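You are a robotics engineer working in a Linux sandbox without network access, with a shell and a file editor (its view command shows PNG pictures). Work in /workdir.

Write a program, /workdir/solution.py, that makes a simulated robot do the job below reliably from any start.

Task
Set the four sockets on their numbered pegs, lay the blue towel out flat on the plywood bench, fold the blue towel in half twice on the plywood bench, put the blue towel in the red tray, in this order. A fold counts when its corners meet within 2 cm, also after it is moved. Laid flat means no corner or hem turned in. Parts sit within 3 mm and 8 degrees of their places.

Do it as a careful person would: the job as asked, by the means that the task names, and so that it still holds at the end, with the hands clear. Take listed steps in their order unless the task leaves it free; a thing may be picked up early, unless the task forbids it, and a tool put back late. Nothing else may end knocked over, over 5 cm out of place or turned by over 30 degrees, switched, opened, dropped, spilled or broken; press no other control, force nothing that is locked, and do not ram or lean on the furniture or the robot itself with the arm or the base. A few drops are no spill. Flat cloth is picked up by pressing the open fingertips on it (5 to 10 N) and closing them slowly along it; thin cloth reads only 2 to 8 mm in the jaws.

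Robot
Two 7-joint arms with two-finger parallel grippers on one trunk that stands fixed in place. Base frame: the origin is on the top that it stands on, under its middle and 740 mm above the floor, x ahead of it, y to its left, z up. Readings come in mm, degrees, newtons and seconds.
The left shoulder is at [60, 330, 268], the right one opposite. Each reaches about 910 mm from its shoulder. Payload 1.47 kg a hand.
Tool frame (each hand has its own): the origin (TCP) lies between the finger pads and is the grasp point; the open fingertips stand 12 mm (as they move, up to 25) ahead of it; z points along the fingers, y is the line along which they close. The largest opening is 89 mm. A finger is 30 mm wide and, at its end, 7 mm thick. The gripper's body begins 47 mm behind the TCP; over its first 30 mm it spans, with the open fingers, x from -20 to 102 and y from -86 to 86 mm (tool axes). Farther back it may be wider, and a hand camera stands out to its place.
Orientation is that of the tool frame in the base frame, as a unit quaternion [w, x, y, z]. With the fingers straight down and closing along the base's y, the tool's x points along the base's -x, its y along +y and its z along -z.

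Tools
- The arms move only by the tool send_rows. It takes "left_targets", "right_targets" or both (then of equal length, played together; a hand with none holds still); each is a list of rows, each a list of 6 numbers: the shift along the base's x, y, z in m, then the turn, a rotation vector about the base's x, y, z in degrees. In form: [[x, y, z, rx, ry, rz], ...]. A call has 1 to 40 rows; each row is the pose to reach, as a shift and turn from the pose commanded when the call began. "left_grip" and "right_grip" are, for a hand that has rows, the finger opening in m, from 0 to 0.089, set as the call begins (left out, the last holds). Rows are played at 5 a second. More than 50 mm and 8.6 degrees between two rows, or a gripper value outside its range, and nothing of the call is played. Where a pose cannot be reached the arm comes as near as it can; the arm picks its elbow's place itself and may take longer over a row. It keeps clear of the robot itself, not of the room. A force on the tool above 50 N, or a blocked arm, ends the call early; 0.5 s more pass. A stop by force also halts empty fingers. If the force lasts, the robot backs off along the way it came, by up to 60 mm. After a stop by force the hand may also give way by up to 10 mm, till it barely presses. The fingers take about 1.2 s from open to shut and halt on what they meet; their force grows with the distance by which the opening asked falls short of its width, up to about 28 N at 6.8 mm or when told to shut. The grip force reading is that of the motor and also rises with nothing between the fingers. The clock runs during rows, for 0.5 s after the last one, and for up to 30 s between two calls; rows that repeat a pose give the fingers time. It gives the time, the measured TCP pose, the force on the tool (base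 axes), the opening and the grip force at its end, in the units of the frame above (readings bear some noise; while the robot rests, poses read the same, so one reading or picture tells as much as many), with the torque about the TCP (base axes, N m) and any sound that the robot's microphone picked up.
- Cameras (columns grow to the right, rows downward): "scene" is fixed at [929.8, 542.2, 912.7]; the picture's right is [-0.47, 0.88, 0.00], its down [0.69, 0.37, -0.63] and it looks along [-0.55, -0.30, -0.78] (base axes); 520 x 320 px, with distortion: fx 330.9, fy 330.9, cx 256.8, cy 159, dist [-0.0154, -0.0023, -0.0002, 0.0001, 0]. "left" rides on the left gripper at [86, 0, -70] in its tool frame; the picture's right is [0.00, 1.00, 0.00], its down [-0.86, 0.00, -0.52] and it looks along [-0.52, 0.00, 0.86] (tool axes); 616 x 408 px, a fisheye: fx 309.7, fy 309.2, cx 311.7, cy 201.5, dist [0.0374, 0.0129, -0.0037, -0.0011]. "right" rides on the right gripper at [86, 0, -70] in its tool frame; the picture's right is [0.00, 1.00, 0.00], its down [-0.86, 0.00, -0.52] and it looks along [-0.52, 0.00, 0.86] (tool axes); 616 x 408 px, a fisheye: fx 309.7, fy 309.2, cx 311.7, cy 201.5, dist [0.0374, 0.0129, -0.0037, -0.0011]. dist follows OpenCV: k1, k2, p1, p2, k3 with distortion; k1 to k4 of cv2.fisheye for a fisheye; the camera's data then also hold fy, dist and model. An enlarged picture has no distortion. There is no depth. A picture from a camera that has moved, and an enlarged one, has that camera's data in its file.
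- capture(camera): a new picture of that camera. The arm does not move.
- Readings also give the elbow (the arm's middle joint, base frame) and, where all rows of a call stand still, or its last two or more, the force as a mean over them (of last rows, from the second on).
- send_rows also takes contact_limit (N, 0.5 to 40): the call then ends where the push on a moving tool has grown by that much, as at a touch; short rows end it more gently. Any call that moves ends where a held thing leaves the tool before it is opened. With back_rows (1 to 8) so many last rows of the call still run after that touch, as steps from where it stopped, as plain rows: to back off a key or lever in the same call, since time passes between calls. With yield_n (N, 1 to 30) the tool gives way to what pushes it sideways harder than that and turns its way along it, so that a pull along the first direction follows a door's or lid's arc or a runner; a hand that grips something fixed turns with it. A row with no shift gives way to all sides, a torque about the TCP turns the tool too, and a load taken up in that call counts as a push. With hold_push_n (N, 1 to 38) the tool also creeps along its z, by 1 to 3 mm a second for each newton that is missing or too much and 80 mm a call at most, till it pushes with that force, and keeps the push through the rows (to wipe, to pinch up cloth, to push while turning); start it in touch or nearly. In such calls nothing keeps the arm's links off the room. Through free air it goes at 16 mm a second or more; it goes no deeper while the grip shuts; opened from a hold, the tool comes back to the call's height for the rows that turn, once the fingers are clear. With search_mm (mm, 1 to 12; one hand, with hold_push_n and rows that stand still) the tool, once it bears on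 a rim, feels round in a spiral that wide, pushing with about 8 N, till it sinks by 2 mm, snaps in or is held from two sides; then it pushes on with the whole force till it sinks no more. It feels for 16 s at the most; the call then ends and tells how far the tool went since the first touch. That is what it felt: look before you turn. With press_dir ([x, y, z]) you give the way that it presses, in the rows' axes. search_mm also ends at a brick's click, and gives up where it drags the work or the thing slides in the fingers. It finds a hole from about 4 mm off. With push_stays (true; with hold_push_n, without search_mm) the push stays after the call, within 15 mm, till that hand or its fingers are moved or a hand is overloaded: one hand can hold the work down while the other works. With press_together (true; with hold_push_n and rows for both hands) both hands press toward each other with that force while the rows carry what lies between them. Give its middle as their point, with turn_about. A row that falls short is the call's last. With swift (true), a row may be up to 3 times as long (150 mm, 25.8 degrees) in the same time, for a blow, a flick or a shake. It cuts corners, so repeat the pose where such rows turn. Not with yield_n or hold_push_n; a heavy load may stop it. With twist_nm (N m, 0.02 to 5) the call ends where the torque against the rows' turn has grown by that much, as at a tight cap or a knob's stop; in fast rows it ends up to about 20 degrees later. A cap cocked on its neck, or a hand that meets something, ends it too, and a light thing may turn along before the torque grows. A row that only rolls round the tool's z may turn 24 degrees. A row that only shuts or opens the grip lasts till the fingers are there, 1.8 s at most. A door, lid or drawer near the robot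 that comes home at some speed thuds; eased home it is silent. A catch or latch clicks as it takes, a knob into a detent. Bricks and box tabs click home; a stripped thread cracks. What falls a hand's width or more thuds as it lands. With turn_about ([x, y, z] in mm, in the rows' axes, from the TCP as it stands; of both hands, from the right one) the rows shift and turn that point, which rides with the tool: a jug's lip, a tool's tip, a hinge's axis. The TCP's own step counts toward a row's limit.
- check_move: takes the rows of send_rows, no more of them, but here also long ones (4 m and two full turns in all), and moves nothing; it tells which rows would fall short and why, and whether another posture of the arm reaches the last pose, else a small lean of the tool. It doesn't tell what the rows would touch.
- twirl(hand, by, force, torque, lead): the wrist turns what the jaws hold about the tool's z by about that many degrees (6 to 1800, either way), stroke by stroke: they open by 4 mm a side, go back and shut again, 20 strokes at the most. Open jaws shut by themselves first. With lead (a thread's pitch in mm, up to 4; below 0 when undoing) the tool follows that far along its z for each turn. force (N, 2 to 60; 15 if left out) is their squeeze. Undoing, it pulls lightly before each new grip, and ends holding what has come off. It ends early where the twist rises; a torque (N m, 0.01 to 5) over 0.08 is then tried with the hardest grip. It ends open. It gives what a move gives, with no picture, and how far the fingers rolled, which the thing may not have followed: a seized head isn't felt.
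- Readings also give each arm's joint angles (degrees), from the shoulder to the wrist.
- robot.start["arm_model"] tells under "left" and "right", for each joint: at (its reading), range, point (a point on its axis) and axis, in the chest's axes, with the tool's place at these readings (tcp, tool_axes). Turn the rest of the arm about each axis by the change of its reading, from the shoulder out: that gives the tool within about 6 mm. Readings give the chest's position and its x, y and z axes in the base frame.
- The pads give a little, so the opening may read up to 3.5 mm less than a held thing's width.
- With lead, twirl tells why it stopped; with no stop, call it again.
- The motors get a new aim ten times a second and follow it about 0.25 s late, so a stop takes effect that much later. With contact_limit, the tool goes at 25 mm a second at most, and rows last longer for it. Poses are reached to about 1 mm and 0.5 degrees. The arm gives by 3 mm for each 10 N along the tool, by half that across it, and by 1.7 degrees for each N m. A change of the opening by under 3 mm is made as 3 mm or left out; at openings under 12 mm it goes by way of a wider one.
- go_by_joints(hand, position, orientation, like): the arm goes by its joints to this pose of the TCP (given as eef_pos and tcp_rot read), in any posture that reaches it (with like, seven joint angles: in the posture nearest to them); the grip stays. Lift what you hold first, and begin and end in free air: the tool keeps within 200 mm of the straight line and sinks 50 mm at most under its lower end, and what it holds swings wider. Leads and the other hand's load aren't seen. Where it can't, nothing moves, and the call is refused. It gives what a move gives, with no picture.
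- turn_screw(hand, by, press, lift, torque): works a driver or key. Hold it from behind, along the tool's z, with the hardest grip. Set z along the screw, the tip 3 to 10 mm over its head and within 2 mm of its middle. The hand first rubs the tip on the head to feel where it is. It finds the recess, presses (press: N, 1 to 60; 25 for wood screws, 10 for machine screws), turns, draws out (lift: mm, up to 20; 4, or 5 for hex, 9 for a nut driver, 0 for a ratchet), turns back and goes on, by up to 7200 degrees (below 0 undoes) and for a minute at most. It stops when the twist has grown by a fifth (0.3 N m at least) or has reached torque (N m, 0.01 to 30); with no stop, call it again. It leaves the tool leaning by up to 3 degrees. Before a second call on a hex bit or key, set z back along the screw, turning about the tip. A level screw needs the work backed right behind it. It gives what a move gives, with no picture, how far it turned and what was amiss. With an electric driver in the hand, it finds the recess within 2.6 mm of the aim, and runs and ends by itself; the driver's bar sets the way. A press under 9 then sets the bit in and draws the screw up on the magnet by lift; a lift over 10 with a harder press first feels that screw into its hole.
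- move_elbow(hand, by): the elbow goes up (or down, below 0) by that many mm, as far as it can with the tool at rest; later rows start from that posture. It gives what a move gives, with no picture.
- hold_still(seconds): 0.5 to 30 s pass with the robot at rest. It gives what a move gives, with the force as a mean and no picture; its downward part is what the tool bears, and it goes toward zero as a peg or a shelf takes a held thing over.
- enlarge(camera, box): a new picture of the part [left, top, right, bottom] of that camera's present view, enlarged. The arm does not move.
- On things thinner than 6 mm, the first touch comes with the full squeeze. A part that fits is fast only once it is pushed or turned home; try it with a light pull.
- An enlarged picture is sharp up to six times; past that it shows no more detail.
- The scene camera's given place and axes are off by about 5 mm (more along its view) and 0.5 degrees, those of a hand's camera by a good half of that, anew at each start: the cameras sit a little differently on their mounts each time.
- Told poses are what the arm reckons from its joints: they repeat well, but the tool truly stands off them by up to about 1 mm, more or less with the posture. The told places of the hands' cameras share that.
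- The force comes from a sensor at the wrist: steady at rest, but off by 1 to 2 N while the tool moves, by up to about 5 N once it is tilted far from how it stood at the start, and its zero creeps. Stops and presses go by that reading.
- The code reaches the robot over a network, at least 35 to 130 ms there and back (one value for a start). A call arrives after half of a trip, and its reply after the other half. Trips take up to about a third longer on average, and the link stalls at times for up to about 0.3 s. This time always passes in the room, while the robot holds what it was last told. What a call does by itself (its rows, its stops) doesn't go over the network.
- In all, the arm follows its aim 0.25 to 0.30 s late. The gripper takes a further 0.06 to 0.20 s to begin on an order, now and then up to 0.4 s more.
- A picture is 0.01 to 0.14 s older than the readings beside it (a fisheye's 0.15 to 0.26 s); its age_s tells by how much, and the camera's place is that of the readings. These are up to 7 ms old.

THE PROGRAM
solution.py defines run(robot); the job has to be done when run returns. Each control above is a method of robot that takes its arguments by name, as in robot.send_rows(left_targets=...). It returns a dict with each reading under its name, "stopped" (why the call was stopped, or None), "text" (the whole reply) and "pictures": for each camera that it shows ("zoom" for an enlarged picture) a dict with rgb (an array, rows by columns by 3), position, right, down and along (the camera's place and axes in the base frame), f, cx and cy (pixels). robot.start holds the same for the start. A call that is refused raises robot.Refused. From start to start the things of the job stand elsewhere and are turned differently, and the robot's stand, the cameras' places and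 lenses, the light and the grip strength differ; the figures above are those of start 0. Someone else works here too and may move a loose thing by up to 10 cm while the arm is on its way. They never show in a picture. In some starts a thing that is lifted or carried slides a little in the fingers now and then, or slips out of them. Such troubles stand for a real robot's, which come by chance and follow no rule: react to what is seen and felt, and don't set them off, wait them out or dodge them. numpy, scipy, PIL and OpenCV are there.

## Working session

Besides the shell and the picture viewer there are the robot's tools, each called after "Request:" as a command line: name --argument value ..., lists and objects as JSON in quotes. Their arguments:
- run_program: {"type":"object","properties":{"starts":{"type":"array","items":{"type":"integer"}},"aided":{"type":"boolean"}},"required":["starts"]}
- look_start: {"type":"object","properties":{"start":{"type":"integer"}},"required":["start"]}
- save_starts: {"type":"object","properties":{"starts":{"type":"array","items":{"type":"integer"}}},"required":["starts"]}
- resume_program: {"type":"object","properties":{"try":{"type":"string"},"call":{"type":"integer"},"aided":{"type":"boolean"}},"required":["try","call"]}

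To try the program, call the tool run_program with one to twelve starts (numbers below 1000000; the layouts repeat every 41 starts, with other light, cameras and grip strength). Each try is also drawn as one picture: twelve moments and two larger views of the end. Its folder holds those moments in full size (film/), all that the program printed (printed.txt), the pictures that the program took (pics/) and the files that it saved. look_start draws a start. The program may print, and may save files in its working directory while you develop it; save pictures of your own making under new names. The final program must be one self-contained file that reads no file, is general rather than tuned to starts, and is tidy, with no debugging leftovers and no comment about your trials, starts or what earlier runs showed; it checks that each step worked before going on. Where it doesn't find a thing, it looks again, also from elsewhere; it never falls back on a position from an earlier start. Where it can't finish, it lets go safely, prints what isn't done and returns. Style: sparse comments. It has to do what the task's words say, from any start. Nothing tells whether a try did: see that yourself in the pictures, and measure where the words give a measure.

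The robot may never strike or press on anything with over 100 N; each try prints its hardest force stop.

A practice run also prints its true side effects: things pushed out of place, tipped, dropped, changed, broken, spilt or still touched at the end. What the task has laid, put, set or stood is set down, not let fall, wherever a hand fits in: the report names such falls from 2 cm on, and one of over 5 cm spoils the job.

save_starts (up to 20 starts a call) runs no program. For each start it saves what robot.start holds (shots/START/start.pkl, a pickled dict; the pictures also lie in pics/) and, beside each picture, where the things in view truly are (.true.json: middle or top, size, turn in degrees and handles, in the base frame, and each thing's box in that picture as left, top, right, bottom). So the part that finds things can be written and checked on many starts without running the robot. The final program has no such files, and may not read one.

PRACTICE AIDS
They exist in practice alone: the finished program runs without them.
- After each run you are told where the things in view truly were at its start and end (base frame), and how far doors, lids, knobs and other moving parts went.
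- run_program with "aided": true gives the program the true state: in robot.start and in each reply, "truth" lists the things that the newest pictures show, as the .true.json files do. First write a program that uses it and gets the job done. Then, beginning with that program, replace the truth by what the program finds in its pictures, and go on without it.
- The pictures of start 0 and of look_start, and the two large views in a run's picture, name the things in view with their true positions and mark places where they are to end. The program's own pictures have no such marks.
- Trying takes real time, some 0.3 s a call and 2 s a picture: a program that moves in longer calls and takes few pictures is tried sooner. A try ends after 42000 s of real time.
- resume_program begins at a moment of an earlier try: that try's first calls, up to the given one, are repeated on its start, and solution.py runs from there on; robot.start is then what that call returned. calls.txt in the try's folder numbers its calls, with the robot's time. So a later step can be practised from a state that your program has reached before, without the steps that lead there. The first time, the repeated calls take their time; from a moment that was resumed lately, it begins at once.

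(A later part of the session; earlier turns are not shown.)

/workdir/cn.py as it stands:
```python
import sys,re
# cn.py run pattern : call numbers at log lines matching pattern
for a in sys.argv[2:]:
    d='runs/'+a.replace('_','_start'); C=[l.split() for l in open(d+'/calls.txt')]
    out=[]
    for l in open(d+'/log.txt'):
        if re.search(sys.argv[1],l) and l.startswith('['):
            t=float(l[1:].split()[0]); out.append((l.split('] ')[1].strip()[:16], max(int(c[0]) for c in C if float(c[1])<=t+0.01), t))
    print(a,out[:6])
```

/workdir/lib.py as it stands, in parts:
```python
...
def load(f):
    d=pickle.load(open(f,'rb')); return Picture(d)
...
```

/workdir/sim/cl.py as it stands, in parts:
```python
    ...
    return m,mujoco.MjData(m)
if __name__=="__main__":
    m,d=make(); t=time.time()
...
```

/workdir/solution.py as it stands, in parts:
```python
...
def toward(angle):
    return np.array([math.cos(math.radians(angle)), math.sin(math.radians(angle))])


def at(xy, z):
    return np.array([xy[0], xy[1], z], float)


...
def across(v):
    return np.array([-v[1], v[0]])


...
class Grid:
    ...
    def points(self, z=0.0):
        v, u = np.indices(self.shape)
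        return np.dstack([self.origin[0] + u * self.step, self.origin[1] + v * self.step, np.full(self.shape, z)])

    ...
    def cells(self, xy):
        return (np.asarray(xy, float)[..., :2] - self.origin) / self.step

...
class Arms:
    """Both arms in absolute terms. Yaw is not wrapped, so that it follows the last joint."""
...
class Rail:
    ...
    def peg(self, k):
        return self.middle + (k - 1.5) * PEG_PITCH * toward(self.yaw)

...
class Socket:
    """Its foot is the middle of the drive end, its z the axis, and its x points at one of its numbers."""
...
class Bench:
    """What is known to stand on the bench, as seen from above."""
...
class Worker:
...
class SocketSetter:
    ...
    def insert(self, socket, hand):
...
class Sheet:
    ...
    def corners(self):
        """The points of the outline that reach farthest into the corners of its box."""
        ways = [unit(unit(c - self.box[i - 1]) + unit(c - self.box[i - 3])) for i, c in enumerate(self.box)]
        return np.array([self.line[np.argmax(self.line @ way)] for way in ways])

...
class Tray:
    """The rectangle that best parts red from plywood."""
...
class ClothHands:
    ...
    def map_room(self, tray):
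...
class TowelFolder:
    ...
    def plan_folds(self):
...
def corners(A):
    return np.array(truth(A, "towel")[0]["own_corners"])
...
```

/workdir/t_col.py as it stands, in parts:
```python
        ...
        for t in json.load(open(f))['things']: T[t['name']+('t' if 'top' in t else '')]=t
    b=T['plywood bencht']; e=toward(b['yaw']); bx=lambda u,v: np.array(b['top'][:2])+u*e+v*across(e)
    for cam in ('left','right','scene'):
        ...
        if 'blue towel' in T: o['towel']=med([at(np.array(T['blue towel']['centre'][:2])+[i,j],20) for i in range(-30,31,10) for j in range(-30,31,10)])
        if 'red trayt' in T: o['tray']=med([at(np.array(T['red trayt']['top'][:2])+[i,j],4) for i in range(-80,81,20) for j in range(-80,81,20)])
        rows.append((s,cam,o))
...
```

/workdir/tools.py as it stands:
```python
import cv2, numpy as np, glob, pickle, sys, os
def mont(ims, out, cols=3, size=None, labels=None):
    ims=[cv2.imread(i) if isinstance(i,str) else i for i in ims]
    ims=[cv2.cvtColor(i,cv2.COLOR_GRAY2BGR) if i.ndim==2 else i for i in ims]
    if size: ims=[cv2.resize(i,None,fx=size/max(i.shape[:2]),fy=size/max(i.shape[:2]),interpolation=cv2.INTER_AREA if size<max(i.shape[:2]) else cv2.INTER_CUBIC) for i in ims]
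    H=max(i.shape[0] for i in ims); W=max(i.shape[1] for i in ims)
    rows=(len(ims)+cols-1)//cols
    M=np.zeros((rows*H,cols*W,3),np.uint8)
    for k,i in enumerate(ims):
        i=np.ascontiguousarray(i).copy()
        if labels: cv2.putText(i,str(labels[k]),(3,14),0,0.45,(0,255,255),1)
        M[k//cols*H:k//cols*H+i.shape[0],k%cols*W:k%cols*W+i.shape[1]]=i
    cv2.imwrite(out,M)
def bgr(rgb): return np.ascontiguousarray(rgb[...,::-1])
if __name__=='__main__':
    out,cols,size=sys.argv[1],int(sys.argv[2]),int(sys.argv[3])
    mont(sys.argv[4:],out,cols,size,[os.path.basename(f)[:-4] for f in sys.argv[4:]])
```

View /workdir/tmp/m.png

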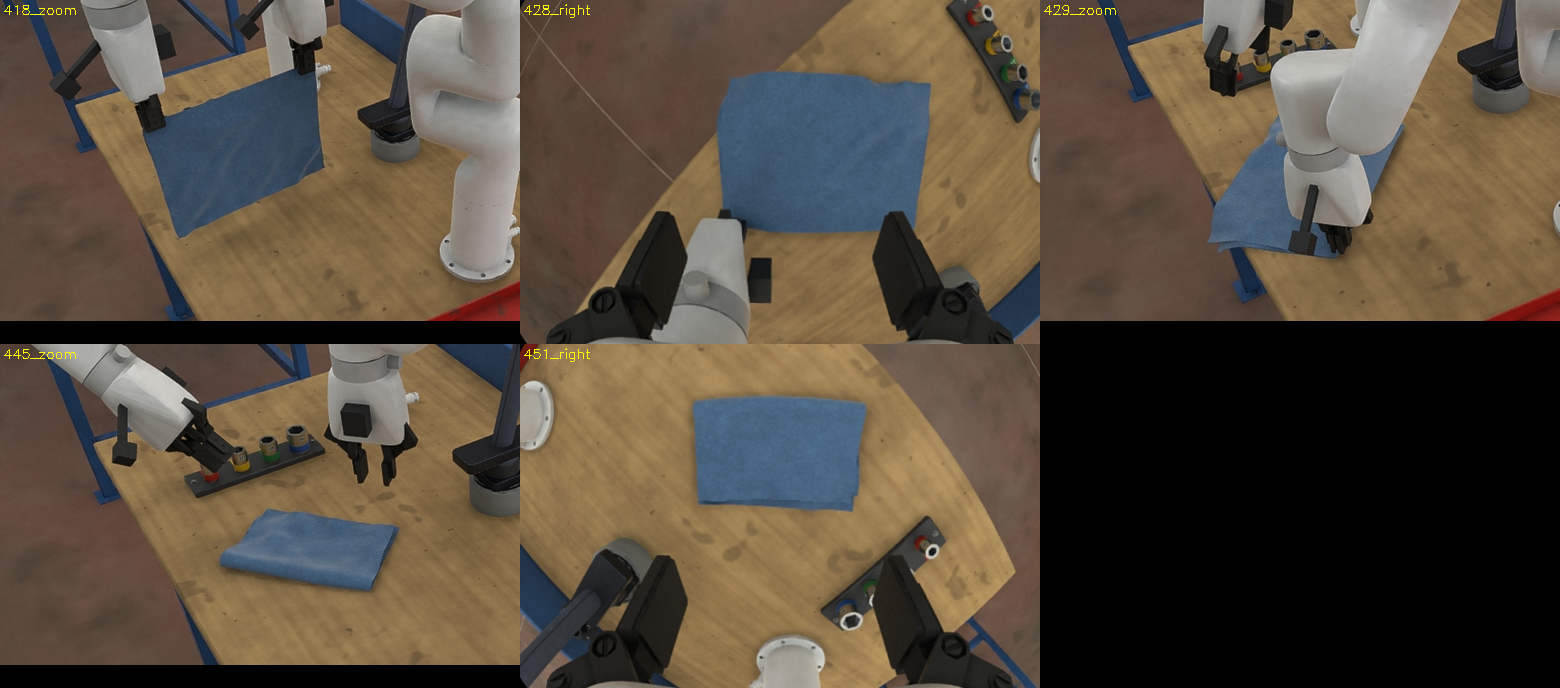

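```bash
cd /workdir && grep -n "STEP fold" -A48 runs/107_start13/log.txt | grep -v "HALT\|36.0\|: 6," | cut -c1-230 | head -36; d=runs/107_start13/pics; ls $d/*zoom.png | tail -8 | xargs -n1 basename | tr '\n' ' '; python3 cn.py "STEP fold" 107_13
```

```text
204:[452.1 #47] STEP fold
205-   impossible {'left': '[237.5  13.9  24.   -1.2   0.   -0. ]', 'right': '[481.5   9.2  24.   -1.2   0.   -0. ]'} every row is in reach
216-    {'left': 0, 'right': 0}  l t 474.9 [237.8  12.1  26.5] [-1.  0. -0.] F [ 0.  -0.8  2.5] w 2.3 26.1 q [  0  10  58 150 -21  26  75] ez 550.8
217-    {'left': 0, 'right': 0}  r t 474.9 [482.9   9.3  26.1] [-1.  0.  0.] F [-0.5  0.1  3.6] w 2.3 25.5 q [  9  35  32 110 -27  42  58] ez 482.2
218-[474.9 #49 cpu0.4] take  -> {left: ([237.5  13.9  24.   -1.2   0.   -0. ], Spot), right: ([481.5   9.2  24.   -1.2   0.   -0. ], Spot)}
221-[479.6 #49 cpu0.0] tauten  -> 256.65
222-[479.6 #49 cpu0.1] hoist  -> None
223-s towel [[506, 2, 29], [494, 6, 31], [209, 18, 30], [218, 16, 36]] 0.05 258.0
224-   HANG T [[506, 2, 29], [494, 6, 31], [209, 18, 30], [218, 16, 36]] 0.05 258.0 01,23,03,12,02,13: [13, 11, 288, 285, 297, 276]
225-[490.0 #49 cpu0.5] lay  -> Over(right skew -45 edge [502.   2.] near [550.   2.] far [344. 208.])
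226-    {'left': 30}  l t 491.2 [208.4  46.1  31.4] [-45.   0.  -0.] F [ 0.1  0.4 -0.1] w 30.4 0.1 q [ 22  -4  42 160   6  23  13] ez 563.1
227-   pairs planned [550.5   1.5] [344. 208.]
228-    {'left': 89.0}  l t 496.0 [427.8  -7.7 259.2] [45. 11. 11.] F [ 0.  -0.1 -0.5] w 88.5 0.1 q [  0   8  52 106 -24  72 106] ez 553.0
229-[497.1 #50 cpu0] peek
230-   PEEK T [[529, -3, -39], [534, 7, -28], [345, 212, 6], [354, 195, 1]] 0.5 20.0 01,23,03,12,02,13: [16, 20, 267, 281, 287, 262]
231-s towel [[529, -3, -39], [534, 7, -28], [345, 212, 6], [354, 195, 1]] 0.5 20.0
232-   find_pairs T [[529, -3, -39], [534, 7, -28], [345, 212, 6], [354, 195, 1]] 0.5 20.0 01,23,03,12,02,13: [16, 20, 267, 281, 287, 262]
233-   pairs found [538.8   8.7] [345.2 212.4]
234-   REL once near [[-2.0, 5.0], [1.0, 15.0]] far [[19.0, 6.0], [0.0, 0.0]]
235-    {'left': 84}  l t 502.5 [540.6  -2.8  -4.9] [125. -32. -32.] F [-0.6  0.2  0.1] w 84.2 0.1 q [ -4  63  36  79   9  65 140] ez 362.0
236-     {'contact_limit': 6} l t 507.2 [489.3  -2.7  47. ] [125. -32. -32.] F [-0.8  0.4  0.4] w 84.2 0.0 q [-10  50  41  96  13  61 141] ez 425.0
237-    {'left': 62}  l t 508.6 [499.6   4.1  44.1] [125. -32. -32.] F [-0.7  0.2  0.2] w 62.4 0.0 q [-10  51  40  94  12  62 141] ez 420.0
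238-    {'left': 40}  l t 510.0 [507.5   9.9  38.5] [125. -32. -32.] F [-0.9  0.   0.4] w 40.6 0.1 q [-10  53  39  92  12  63 140] ez 413.8
239-    {'left': 20}  l t 511.3 [515.   15.   32.9] [125. -32. -32.] F [-0.9  0.2  0.4] w 18.7 0.1 q [ -9  54  38  90  11  64 140] ez 407.0
240-    {'left': 0}  l t 512.7 [521.2  18.5  25.9] [125. -32. -32.] F [-1.2  0.3  0.5] w 2.7 10.4 q [ -9  55  38  89  11  64 139] ez 400.0
241-    {'left': 24}  l t 521.0 [353.4 183.5  39.5] [-35. -32. -32.] F [-0.8  0.3  0.3] w 23.8 0.0 q [-72  63  74 136 -29  60  -3] ez 386.9
242-    {'right': 30}  r t 525.1 [209.5  46.5  36.6] [135.   0.   0.] F [-0.3  0.2  0.3] w 30.4 0.1 q [-55 -17 126 141  27  32 -86] ez 540.1
243-s towel [[285, 234, 9], [295, 236, 3], [362, 251, 5], [369, 232, 1]] 0.28 22.0
244-   turn_over T [[285, 234, 9], [295, 236, 3], [362, 251, 5], [369, 232, 1]] 0.28 22.0 01,23,03,12,02,13: [12, 21, 84, 69, 79, 74]
245-[531.1 #50 cpu0.0] unwind (right, [ 200. -620.  300.  -60.    0.    0.], (-64, -32, 0, 134, 0, 78, 0)) -> None
246-[535.2 #50 cpu0.0] unwind (left, [200. 620. 300.  60.   0.   0.], (-64, -32, 0, 134, 0, 78, 0)) -> None
247-    {'left': 89.0}  l t 538.6 [276.2 126.3 269.2] [-45.  11. -11.] F [-0.4  0.   0.2] w 88.9 0.1 q [ -8 -64  35 152  40  76 -38] ez 433.0
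248-[539.7 #51] LOOK Sheet(area 27.5 box 269x166 hid 0 ([299. -13.] a104 f6) ([441. 168.] a102 f6) ([363. 247.] a111 f17) ([289. 233.] a104 f9) ([186.  45.] a94 f7)) misfit [147, 76, 35] faults [13.7 13.4 16.4 16.4]
249- T [[285, 234, 9], [295, 236, 3], [362, 251, 5], [369, 232, 1]] 0.28 22.0 01,23,03,12,02,13: [12, 21, 84, 69, 79, 74]
250-    {'left': 50.0}  l t 542.1 [313.4 119.6 149.4] [-36.   0.   0.] F [-0.1  0.2  0. ] w 49.9 0.0 q [-24 -43  60 149  42  63 -30] ez 500.1
251-    {'left': 0}  l t 547.8 [313.2 119.2  46. ] [-36.   0.   0.] F [-0.5  0.2  0. ] w 0.0 19.9 q [-40 -29  86 154  50  39 -32] ez 526.0
1043_zoom.png 107_zoom.png 250_zoom.png 260_zoom.png 321_zoom.png 356_zoom.png 368_zoom.png 384_zoom.png 107_13 [('STEP fold', 295, 452.1)]
```

```bash
cd /workdir && d=runs/107_start13/pics; ls $d/3[5-9]*.png | xargs -n1 basename | tr '\n' ' '; python3 tools.py tmp/m.png 3 520 $(ls $d/3[5-9][0-9]_*.png | head -6); sed -n '372,385p' runs/107_start13/calls.txt | cut -c1-250
```

```text
356_zoom.png 367_left.png 368_zoom.png 384_zoom.png 392_left.png 396_left.png 372 572.9 s capture
373 574.5 s send_rows
374 575.6 s hold_still
375 575.7 s capture
376 577.2 s send_rows
377 578.4 s hold_still
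378 578.5 s capture
379 580.8 s send_rows
380 582.4 s hold_still
381 583.2 s send_rows
382 584.4 s hold_still
383 584.5 s capture
384 586.1 s send_rows
385 587.2 s hold_still
```

View /workdir/tmp/m.png

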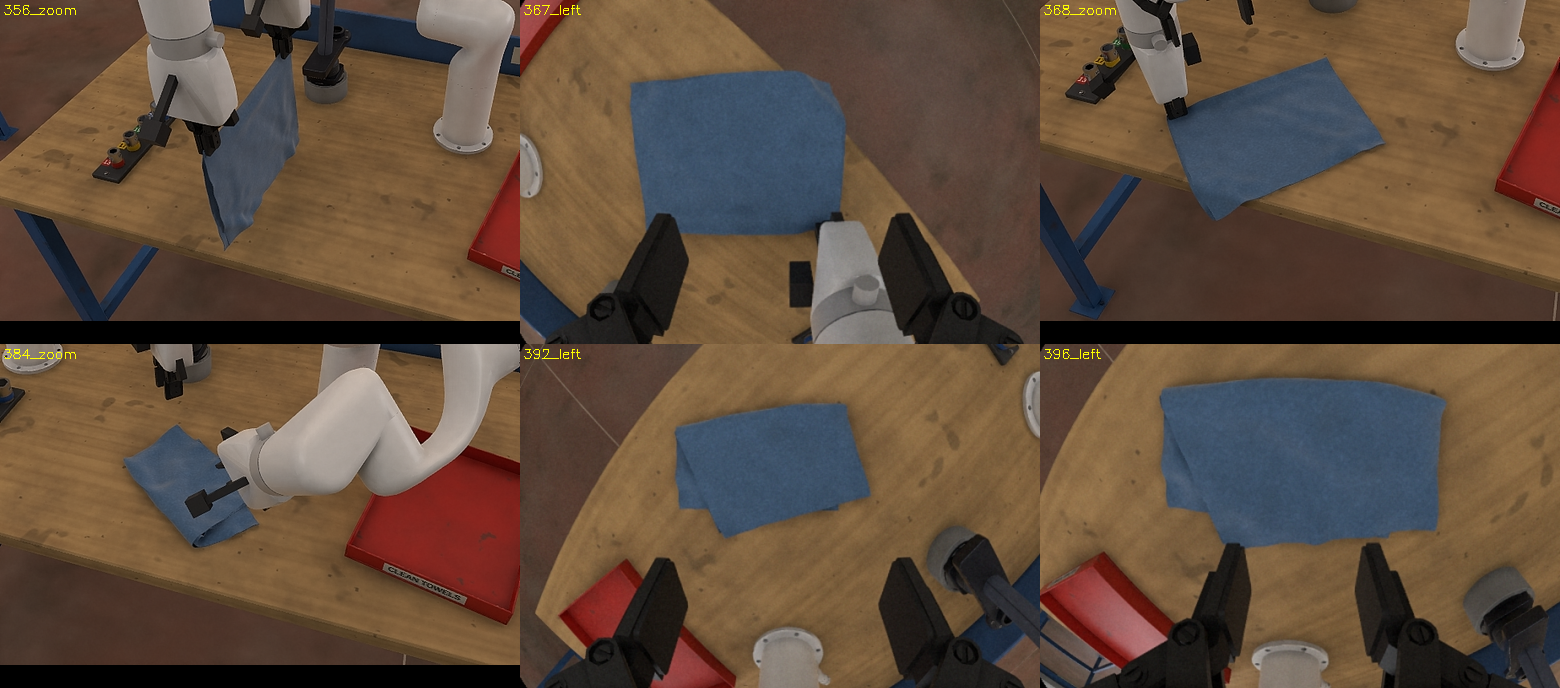

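```bash
cd /workdir && cat > tmp/off.py <<'E'
import sys,glob,pickle,time,json,os; sys.path.insert(0,'/workdir'); os.chdir('/workdir/tmp')
from solution import *
def things(k):
    out={}
    for f in sorted(glob.glob(f'/workdir/shots/{k}/pics/*.true.json')):
        for t in json.load(open(f))['things']:
            if 'top' in t or t['name'] not in out: out[t['name']]=t
    return out
def layout(k):
    T=things(k); b=T['plywood bench']; c=np.array(b['top'][:2]); e=toward(b['yaw'])
    A=Arms.__new__(Arms); A.shoulder={'left':np.array([60,330,268.]),'right':np.array([60,-330,268.])}; A.now={'t':0}
    W=Worker.__new__(Worker); W.arms=A; W.eyes=None; W.bench=B=Bench()
    L,S=np.array(b['size'])/2+5
    B.corners=np.array([c+i*L*e+j*S*across(e) for i,j in ((-1,-1),(1,-1),(1,1),(-1,1))])
    xy=B.grid.points()[...,:2]-c; B.top=(abs(xy@e)<L)&(abs(xy@across(e))<S); B.wall=xy@across(e)>S-15
    B.cloth=np.zeros_like(B.top)
    B.rail=Rail(c-402*e-140*across(e),b['yaw']+90); B.sockets={k: Socket(k, at(B.rail.peg(k), 12)) for k in range(4)}
    F=TowelFolder(W); F.tray=Tray.__new__(Tray); t=T['red tray']; F.tray.middle=np.array(t['top'][:2]); F.tray.yaw=t['yaw']+90; F.hands.map_room(F.tray)
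    F.stand={45:'A',90:'B',-90:'D'}[round(b['yaw'])]; F.find_edge=lambda p:np.zeros(2)
    return F
if __name__=='__main__':
  ims=[]
  for k in range(41):
    F=layout(k); t=time.time(); F.plan_folds(); P=F.fold_places; B=F.bench; H=F.hands
    print(k,F.stand,B.corners.mean(0).round(),F.tray.middle.round(),round(F.tray.yaw),len(P),round(time.time()-t,1),[(round(c,1),p.keeper[0],p.skew,p.near.round().tolist()) for c,p in P[:1]],sorted({(p.keeper[0],p.skew) for c,p in P}))
    im=np.zeros(B.grid.shape+(3,),np.uint8); im[B.top]=(120,160,200); im[H.clear<0]=(0,0,160); im[B.wall]=(160,80,0)
    for c,p in P[:1]:
        q=np.array([p.near,p.far,p.far+225*p.n,p.near+225*p.n]); cv2.polylines(im,[(B.grid.cells(q)).astype(np.int32)],True,(255,255,255),1)
    im=np.ascontiguousarray(im[::-1][60:300,60:235]); cv2.putText(im,str(k),(0,15),0,0.5,(255,255,255)); ims.append(im)
  while len(ims)%9: ims.append(0*ims[0])
  cv2.imwrite('m.png',np.vstack([np.hstack(ims[i:i+9]) for i in range(0,len(ims),9)]))
E
python3 tmp/off.py | sed 's/np.float64//g'
```

```text
0 A [318. 247.] [542. 450.] 146 50 6.3 [((6.6), 'l', 20, [591.0, -37.0])] [('l', 20), ('l', 25), ('l', 33), ('l', 45)]
1 A [318. 247.] [630. 457.] 117 50 6.8 [((6.6), 'l', 20, [591.0, -37.0])] [('l', 20), ('l', 25), ('l', 33), ('l', 45)]
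2 D [ 300. -250.] [ 208. -663.] -2 8 0.4 [((17.8), 'r', -25, [508.0, 445.0])] [('r', -25), ('r', -20)]
3 A [318. 247.] [616. 393.] 116 49 3.6 [((6.6), 'l', 20, [591.0, -37.0])] [('l', 20), ('l', 25), ('l', 33), ('l', 45)]
4 A [318. 247.] [557. 451.] 133 50 5.5 [((6.6), 'l', 20, [591.0, -37.0])] [('l', 20), ('l', 25), ('l', 33), ('l', 45)]
5 A [318. 247.] [637. 469.] 142 50 8.6 [((6.6), 'l', 20, [591.0, -37.0])] [('l', 20), ('l', 25), ('l', 33), ('l', 45)]
6 B [150.   0.] [308. 428.] 188 50 5.0 [((10.2), 'l', 33, [546.0, 0.0])] [('l', 25), ('l', 33), ('l', 45), ('r', -45), ('r', -33), ('r', -25)]
7 A [318. 247.] [602. 400.] 150 50 6.4 [((6.6), 'l', 20, [591.0, -37.0])] [('l', 20), ('l', 25), ('l', 33), ('l', 45)]
8 A [318. 247.] [605. 436.] 119 50 5.4 [((6.6), 'l', 20, [591.0, -37.0])] [('l', 20), ('l', 25), ('l', 33), ('l', 45)]
9 A [318. 247.] [648. 537.] 120 50 7.2 [((6.6), 'l', 20, [591.0, -37.0])] [('l', 20), ('l', 25), ('l', 33), ('l', 45)]
10 A [318. 247.] [544. 427.] 148 50 5.9 [((6.6), 'l', 20, [591.0, -37.0])] [('l', 20), ('l', 25), ('l', 33), ('l', 45)]
11 A [318. 247.] [673. 522.] 118 50 7.1 [((6.6), 'l', 20, [591.0, -37.0])] [('l', 20), ('l', 25), ('l', 33), ('l', 45)]
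12 A [318. 247.] [655. 463.] 140 50 7.3 [((6.6), 'l', 20, [591.0, -37.0])] [('l', 20), ('l', 25), ('l', 33), ('l', 45)]
13 B [150. 100.] [254. 539.] 168 50 4.7 [((10.2), 'r', -33, [546.0, 4.0])] [('l', 20), ('l', 25), ('l', 33), ('l', 45), ('r', -45), ('r', -33), ('r', -25), ('r', -20)]
14 A [318. 247.] [636. 456.] 121 50 9.3 [((6.6), 'l', 20, [591.0, -37.0])] [('l', 20), ('l', 25), ('l', 33), ('l', 45)]
15 A [318. 247.] [605. 472.] 139 50 5.9 [((6.6), 'l', 20, [591.0, -37.0])] [('l', 20), ('l', 25), ('l', 33), ('l', 45)]
16 A [318. 247.] [611. 393.] 144 50 6.3 [((6.6), 'l', 20, [591.0, -37.0])] [('l', 20), ('l', 25), ('l', 33), ('l', 45)]
17 B [150. 100.] [301. 484.] 192 50 4.3 [((10.2), 'r', -33, [546.0, 4.0])] [('l', 20), ('l', 25), ('l', 33), ('l', 45), ('r', -45), ('r', -33), ('r', -25), ('r', -20)]
18 A [318. 247.] [609. 362.] 146 50 4.7 [((6.6), 'l', 20, [591.0, -37.0])] [('l', 20), ('l', 25), ('l', 33), ('l', 45)]
19 A [318. 247.] [601. 451.] 147 50 5.0 [((6.6), 'l', 20, [591.0, -37.0])] [('l', 20), ('l', 25), ('l', 33), ('l', 45)]
20 A [318. 247.] [650. 521.] 163 50 9.7 [((6.6), 'l', 20, [591.0, -37.0])] [('l', 20), ('l', 25), ('l', 33), ('l', 45)]
21 B [150. 100.] [193. 534.] 173 50 5.5 [((10.2), 'r', -33, [546.0, 4.0])] [('l', 20), ('l', 25), ('l', 33), ('l', 45), ('r', -45), ('r', -33), ('r', -25), ('r', -20)]
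22 A [318. 247.] [615. 488.] 138 50 6.7 [((6.6), 'l', 20, [591.0, -37.0])] [('l', 20), ('l', 25), ('l', 33), ('l', 45)]
23 A [318. 247.] [616. 507.] 157 50 7.3 [((6.6), 'l', 20, [591.0, -37.0])] [('l', 20), ('l', 25), ('l', 33), ('l', 45)]
24 A [318. 247.] [599. 411.] 123 50 5.2 [((6.6), 'l', 20, [591.0, -37.0])] [('l', 20), ('l', 25), ('l', 33), ('l', 45)]
25 A [318. 247.] [618. 472.] 153 50 7.1 [((6.6), 'l', 20, [591.0, -37.0])] [('l', 20), ('l', 25), ('l', 33), ('l', 45)]
26 A [318. 247.] [639. 459.] 130 50 6.7 [((6.6), 'l', 20, [591.0, -37.0])] [('l', 20), ('l', 25), ('l', 33), ('l', 45)]
27 A [318. 247.] [662. 422.] 123 50 5.9 [((6.6), 'l', 20, [591.0, -37.0])] [('l', 20), ('l', 25), ('l', 33), ('l', 45)]
28 A [318. 247.] [634. 516.] 114 50 7.6 [((6.6), 'l', 20, [591.0, -37.0])] [('l', 20), ('l', 25), ('l', 33), ('l', 45)]
29 A [318. 247.] [705. 463.] 139 50 6.3 [((6.6), 'l', 20, [591.0, -37.0])] [('l', 20), ('l', 25), ('l', 33), ('l', 45)]
30 B [150. 100.] [312. 412.] 181 50 3.7 [((10.7), 'l', 33, [546.0, 19.0])] [('l', 20), ('l', 25), ('l', 33), ('l', 45), ('r', -45), ('r', -33), ('r', -25), ('r', -20)]
31 A [318. 247.] [617. 461.] 111 50 7.7 [((6.6), 'l', 20, [591.0, -37.0])] [('l', 20), ('l', 25), ('l', 33), ('l', 45)]
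32 A [318. 247.] [598. 499.] 144 50 8.3 [((6.6), 'l', 20, [591.0, -37.0])] [('l', 20), ('l', 25), ('l', 33), ('l', 45)]
33 A [318. 247.] [639. 465.] 110 50 6.8 [((6.6), 'l', 20, [591.0, -37.0])] [('l', 20), ('l', 25), ('l', 33), ('l', 45)]
34 A [318. 247.] [639. 483.] 118 50 4.7 [((6.6), 'l', 20, [591.0, -37.0])] [('l', 20), ('l', 25), ('l', 33), ('l', 45)]
35 A [318. 247.] [576. 445.] 137 50 4.8 [((6.6), 'l', 20, [591.0, -37.0])] [('l', 20), ('l', 25), ('l', 33), ('l', 45)]
36 A [318. 247.] [568. 411.] 152 50 4.7 [((6.6), 'l', 20, [591.0, -37.0])] [('l', 20), ('l', 25), ('l', 33), ('l', 45)]
37 A [318. 247.] [665. 546.] 152 50 5.4 [((6.6), 'l', 20, [591.0, -37.0])] [('l', 20), ('l', 25), ('l', 33), ('l', 45)]
38 D [ 300. -250.] [ 216. -684.] -24 8 0.4 [((17.8), 'r', -25, [508.0, 445.0])] [('r', -25), ('r', -20)]
39 A [318. 247.] [674. 466.] 158 50 5.0 [((6.6), 'l', 20, [591.0, -37.0])] [('l', 20), ('l', 25), ('l', 33), ('l', 45)]
40 A [318. 247.] [616. 524.] 145 50 6.3 [((6.6), 'l', 20, [591.0, -37.0])] [('l', 20), ('l', 25), ('l', 33), ('l', 45)]
```

View /workdir/tmp/m.png

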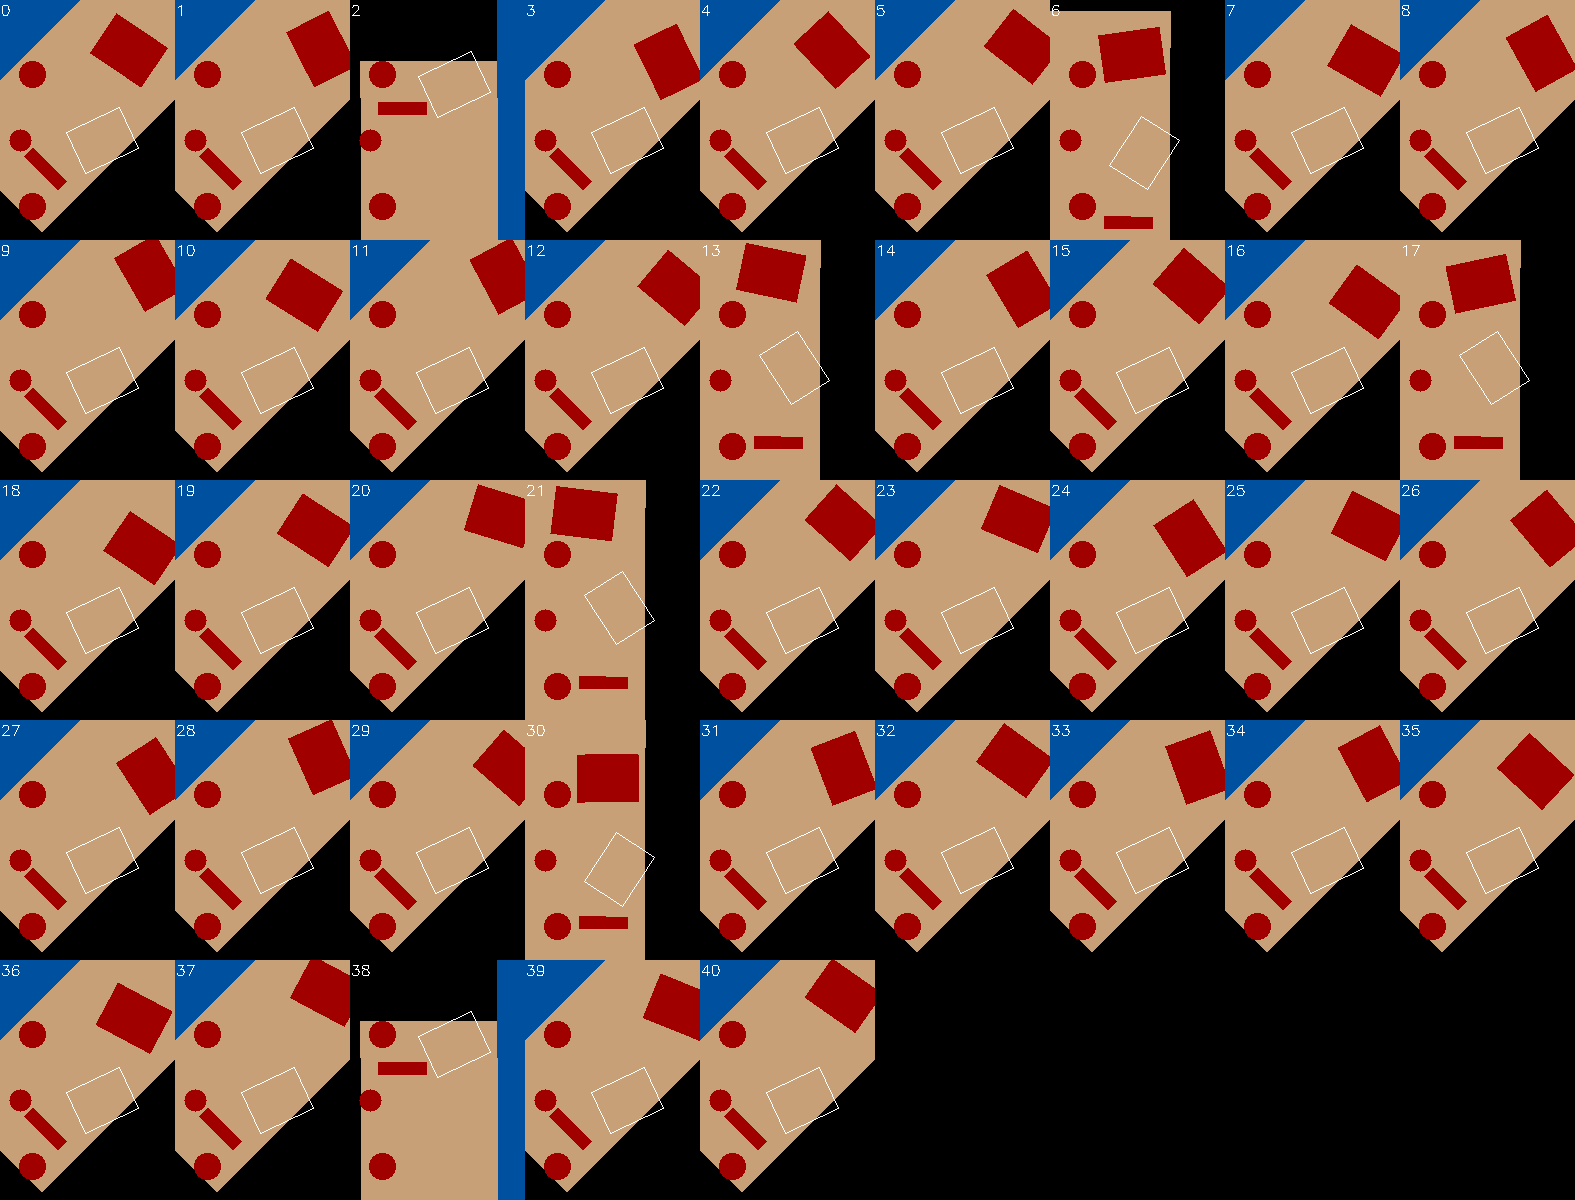

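```bash
cd /workdir && for s in 1 2; do grep -n "STEP fold" -A40 runs/107_start$s/log.txt | grep -v "HALT\|'hold_push" | cut -c1-230 | head -16; echo; done; grep -n "no room" -B22 runs/107_start38/log.txt | grep -v "HALT\|'hold_push" | cut -c1-200 | head -16; grep -n "TROUBLE in flatten" -B7 runs/107_start{12,21}/log.txt | cut -c1-330;  grep -n "TROUBLE in flatten" -B3 runs/107_start{13,6}/log.txt | cut -c1-250 | grep LOOK
```

```text
169:[367.6 #42] STEP fold
170-   impossible {'left': '[482.6 -21.9  24.  -36.4   0.   -0. ]', 'right': '[282.7 125.   24.  -36.4   0.   -0. ]'} every row is in reach
171-   impossible {'left': '[482.6 -21.9  24.  -36.4   0.   -0. ]', 'right': '[282.7 125.   24.  -36.4   0.   -0. ]'} every row is in reach
172-   impossible {'left': '[482.6 -21.9  24.  -36.4   0.   -0. ]', 'right': '[280.3 126.8  26.5 -36.4  -9.7   7.1]'} every row is in reach
173-   impossible {'left': '[482.6 -21.9  24.  -36.4   0.   -0. ]', 'right': '[280.3 126.8  26.5 -36.4  -9.7   7.1]'} every row is in reach
174-   impossible {'left': '[480.2 -20.1  26.5 -36.4  -9.7   7.1]', 'right': '[282.7 125.   24.  -36.4   0.   -0. ]'} every row is in reach
175-   impossible {'left': '[480.2 -20.1  26.5 -36.4  -9.7   7.1]', 'right': '[282.7 125.   24.  -36.4   0.   -0. ]'} every row is in reach
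176-   impossible {'left': '[485.  -23.6  26.5 -36.4   9.7  -7.1]', 'right': '[282.7 125.   24.  -36.4   0.   -0. ]'} every row is in reach
177-   impossible {'left': '[485.  -23.6  26.5 -36.4   9.7  -7.1]', 'right': '[282.7 125.   24.  -36.4   0.   -0. ]'} every row is in reach
178-   impossible {'left': '[482.6 -21.9  24.  -36.4   0.   -0. ]', 'right': '[284.1 124.   27.9 -36.4 -19.3  14.2]'} every row is in reach
179-   impossible {'left': '[482.6 -21.9  24.  -36.4   0.   -0. ]', 'right': '[284.1 124.   27.9 -36.4 -19.3  14.2]'} every row is in reach
180-   impossible {'left': '[480.2 -20.1  26.5 -36.4  -9.7   7.1]', 'right': '[280.3 126.8  26.5 -36.4  -9.7   7.1]'} every row is in reach
181-   impossible {'left': '[480.2 -20.1  26.5 -36.4  -9.7   7.1]', 'right': '[280.3 126.8  26.5 -36.4  -9.7   7.1]'} every row is in reach
182-   impossible {'left': '[485.  -23.6  26.5 -36.4   9.7  -7.1]', 'right': '[280.3 126.8  26.5 -36.4  -9.7   7.1]'} every row is in reach
183-   impossible {'left': '[485.  -23.6  26.5 -36.4   9.7  -7.1]', 'right': '[280.3 126.8  26.5 -36.4  -9.7   7.1]'} every row is in reach
184-   impossible {'left': '[482.6 -21.9  24.  -36.4   0.   -0. ]', 'right': '[285.2 123.2  26.5 -36.4   9.7  -7.1]'} every row is in reach

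174:[366.2 #41] STEP fold
175-   impossible {'left': '[ 265.1 -159.    24.    13.7    0.     0. ]', 'right': '[ 505.1 -101.    24.    13.7    0.     0. ]'} every row is in reach
176-   impossible {'left': '[ 265.1 -159.    24.    13.7    0.     0. ]', 'right': '[ 505.1 -101.    24.    13.7    0.     0. ]'} row 7: the arm would meet the other arm; short by 213.0 mm and 8.0 deg
177-   impossible {'left': '[ 262.2 -159.8   26.5   13.7  -11.7   -2.9]', 'right': '[ 505.1 -101.    24.    13.7    0.     0. ]'} row 7: the arm would meet the other arm; short by 213.0 mm and 8.0 deg
178-   impossible {'left': '[ 262.2 -159.8   26.5   13.7  -11.7   -2.9]', 'right': '[ 505.1 -101.    24.    13.7    0.     0. ]'} row 7: the arm would meet the other arm; short by 213.0 mm and 8.0 deg
179-   impossible {'left': '[ 265.1 -159.    24.    13.7    0.     0. ]', 'right': '[ 502.2 -101.7   26.5   13.7  -11.7   -2.9]'} row 7: the arm would meet the other arm; short by 213.0 mm and 8.0 deg
180-   impossible {'left': '[ 265.1 -159.    24.    13.7    0.     0. ]', 'right': '[ 502.2 -101.7   26.5   13.7  -11.7   -2.9]'} row 7: the arm would meet the other arm; short by 166.0 mm and 7.0 deg
181-   impossible {'left': '[ 265.1 -159.    24.    13.7    0.     0. ]', 'right': '[ 508.  -100.2   26.5   13.7   11.7    2.9]'} row 7: the arm would meet the other arm; short by 166.0 mm and 7.0 deg
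182-   impossible {'left': '[ 265.1 -159.    24.    13.7    0.     0. ]', 'right': '[ 508.  -100.2   26.5   13.7   11.7    2.9]'} row 7: the arm would meet the other arm; short by 209.0 mm and 8.0 deg
183-   impossible {'left': '[ 266.8 -158.6   27.9   13.7  -23.3   -5.7]', 'right': '[ 505.1 -101.    24.    13.7    0.     0. ]'} row 7: the arm would meet the other arm; short by 209.0 mm and 8.0 deg
184-   impossible {'left': '[ 266.8 -158.6   27.9   13.7  -23.3   -5.7]', 'right': '[ 505.1 -101.    24.    13.7    0.     0. ]'} row 7: the arm would meet the other arm; short by 209.0 mm and 8.0 deg
185-   impossible {'left': '[ 262.2 -159.8   26.5   13.7  -11.7   -2.9]', 'right': '[ 502.2 -101.7   26.5   13.7  -11.7   -2.9]'} row 7: the arm would meet the other arm; short by 209.0 mm and 8.0 deg
186-   impossible {'left': '[ 262.2 -159.8   26.5   13.7  -11.7   -2.9]', 'right': '[ 502.2 -101.7   26.5   13.7  -11.7   -2.9]'} row 7: the arm would meet the other arm; short by 206.0 mm and 9.0 deg
187-   impossible {'left': '[ 262.2 -159.8   26.5   13.7  -11.7   -2.9]', 'right': '[ 508.  -100.2   26.5   13.7   11.7    2.9]'} row 7: the arm would meet the other arm; short by 206.0 mm and 9.0 deg
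188-   impossible {'left': '[ 262.2 -159.8   26.5   13.7  -11.7   -2.9]', 'right': '[ 508.  -100.2   26.5   13.7   11.7    2.9]'} row 7: the arm would meet the other arm; short by 206.0 mm and 9.0 deg
189-   impossible {'left': '[ 266.8 -158.6   27.9   13.7  -23.3   -5.7]', 'right': '[ 502.2 -101.7   26.5   13.7  -11.7   -2.9]'} row 7: the arm would meet the other arm; short by 206.0 mm and 9.0 deg

147-   SWIVEL right -180 span 397 low z 109.0 79.0 M [0.11, -0.1, 0.04]
150-[370.2 #43 cpu0.0] tauten  -> 390.40
151-   SWIVEL right -120 span 390 low z 103.0 79.0 M [0.03, -0.04, -0.07]
154-[373.9 #43 cpu0.0] tauten  -> 364.91
155-   SWIVEL right -60 span 365 low z 101.0 80.0 M [0.05, -0.06, -0.1]
158-[377.7 #43 cpu0.0] tauten  -> 347.50
159-s towel [[490, 125, 79], [407, -287, 107], [356, -223, 325], [513, 80, 280]] 0.19 347.0
160-   SWIVEL right 0 span 347 low z 107.0 79.0 M [0.01, -0.01, -0.06]
163-[381.5 #43 cpu0.0] tauten  -> 338.24
164-   SWIVEL right 50 span 338 low z 126.0 78.0 M [0.04, -0.01, -0.07]
167-[391.1 #43 cpu0.0] tauten  -> 396.92
168-   SWIVEL right -160 span 397 low z 94.0 79.0 M [0.04, -0.04, 0.02]
169:[391.1 #43] TROUBLE in gather: there is no room for the towel
--
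228-   SWIVEL left 0 span 400 low z 100.0 74.0 M [-0.03, -0.03, -0.04]
231-[544.5 #55 cpu0.0] tauten  -> 394.72
runs/107_start12/log.txt-283-   HALT stopped in row 2 (left hand): the force on the tool changed by as much as was asked; the commanded pose now lies on the row's line, as far along as th  {'contact_limit': 4} l t 720.4 [123.4  -8.8  24.5] [-87.  -0.  -0.] F [0.8 0.3 1.3] w 54.7 0.0 q [-18 -18 104 153  39  28 -36] ez 543.9
runs/107_start12/log.txt-284-    {'left': 55.0}  l t 721.4 [122.6  -8.8  23.9] [-87.   0.   0.] F [ 0.5 -0.6  5.3] w 55.6 1.0 q [-18 -18 104 153  39  28 -36] ez 543.0
runs/107_start12/log.txt-285-    {'left': 63}  l t 722.2 [118.9  -8.1  21.7] [-87.   0.   0.] F [1.4 1.  5.3] w 63.2 1.8 q [-18 -18 105 153  39  28 -35] ez 542.0
runs/107_start12/log.txt-286-    {'left': 71}  l t 723.6 [114.4  -8.2  19.9] [-87.   0.   0.] F [1.2 0.2 5.2] w 71.3 1.4 q [-18 -18 106 153  40  28 -35] ez 542.1
runs/107_start12/log.txt-287-   HALT left hand out of reach, approached as far as the arm can {'left': 78}  l t 725.0 [113.9  -7.6  19. ] [-87.   0.   0.] F [1.2 0.2 0.9] w 77.9 0.4 q [-18 -18 106 153  40  28 -35] ez 542.1
runs/107_start12/log.txt-288-   HALT left hand out of reach, approached as far as the arm can {'left': 85}  l t 726.4 [114.2  -7.2  18.1] [-87.   0.   0.] F [ 2.5  0.1 -1.1] w 84.8 0.1 q [-19 -18 107 153  40  28 -35] ez 541.1
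runs/107_start12/log.txt-289-   HALT left hand out of reach, approached as far as the arm can   l t 727.2 [114.1  -7.3  18.1] [-87.   0.   0.] F [ 2.6  0.1 -1.3] w 84.8 0.2 q [-19 -18 107 153  40  28 -35] ez 541.1
runs/107_start12/log.txt:290:[727.2 #64] TROUBLE in flatten: a move was cut short: left hand out of reach, approached as far as the arm can
--
runs/107_start21/log.txt-222-   HALT stopped in row 2 (right hand): the force on the tool changed by as much as was asked; the commanded pose now lies on the row's line, as far along as t  {'contact_limit': 4} r t 520.8 [ 221.4 -177.4   23.5] [-30.   0.  -0.] F [-0.8 -0.6  3.9] w 54.8 0.9 q [ 22 -22  32 178  28  23  56] ez 557.2
runs/107_start21/log.txt-223-    {'right': 55.0}  r t 521.7 [ 221.5 -176.8   23.4] [-30.   0.   0.] F [ 0.1 -2.5  8.1] w 55.2 1.7 q [ 22 -21  32 177  28  24  56] ez 557.1
runs/107_start21/log.txt-224-    {'right': 63}  r t 523.1 [ 219.3 -179.3   21.6] [-30.   0.   0.] F [-0.3  0.   5.8] w 63.6 1.3 q [ 23 -22  31 178  29  22  55] ez 556.9
runs/107_start21/log.txt-225-    {'right': 71}  r t 524.6 [ 217.4 -183.    19.7] [-30.   0.   0.] F [0.3 0.7 4.3] w 70.8 0.6 q [ 26 -21  27 180  27  21  56] ez 558.1
runs/107_start21/log.txt-226-    {'right': 78}  r t 526.0 [ 215.7 -186.3   17.3] [-30.   0.   0.] F [0.  0.1 4.2] w 78.3 1.2 q [ 27 -21  26 180  28  21  55] ez 557.8
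runs/107_start21/log.txt-227-    {'right': 85}  r t 527.4 [ 214.  -188.8   15. ] [-30.   0.   0.] F [0.4 0.4 3.9] w 85.1 1.2 q [ 27 -21  26 181  28  20  54] ez 559.2
runs/107_start21/log.txt-228-   HALT right hand out of reach, approached as far as the arm can   r t 528.3 [ 214.  -188.8   15. ] [-29.   0.   1.] F [0.5 0.3 3.8] w 85.1 1.1 q [ 27 -21  26 181  28  20  54] ez 559.2
runs/107_start21/log.txt:229:[528.3 #55] TROUBLE in flatten: a move was cut short: right hand out of reach, approached as far as the arm can
runs/107_start13/log.txt-158-[367.4 #41] LOOK Sheet(area 97.2 box 454x292 hid 0 ([ 463. -207.] a88 f4) ([467. 240.] a93 f3) ([196. 252.] a85 f6) ([ 178. -185.] a105 f6)) misfit [16, 94, 141] faults [1.3 0.9 0.5 1.3]
runs/107_start13/log.txt-163-[377.6 #42] LOOK Sheet(area 97.1 box 453x293 hid 0 ([ 463. -207.] a87 f4) ([469. 238.] a94 f6) ([196. 252.] a85 f6) ([ 179. -186.] a107 f8)) misfit [15, 92, 139] faults [1.1 0.9 0.5 1.1]
runs/107_start13/log.txt-168-[388.1 #43] LOOK Sheet(area 97.0 box 455x291 hid 0 ([ 462. -208.] a89 f3) ([467. 241.] a91 f4) ([197. 252.] a87 f6) ([ 177. -184.] a103 f5)) misfit [16, 96, 142] faults [1.3 0.9 0.5 1.3]
runs/107_start6/log.txt-233-[593.7 #62] LOOK Sheet(area 93.9 box 463x292 hid 0 ([ 454. -235.] a89 f3) ([433. 210.] a92 f3) ([147. 207.] a62 f16) ([ 170. -218.] a111 f11)) misfit [25, 92, 140] faults [1.6 1.2 0.7 0.5]
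runs/107_start6/log.txt-238-[604.2 #63] LOOK Sheet(area 93.8 box 462x292 hid 0 ([ 453. -235.] a89 f3) ([429. 207.] a92 f4) ([146. 206.] a66 f16) ([ 170. -220.] a111 f10)) misfit [25, 91, 140] faults [1.6 1.3 0.7 0.5]
```

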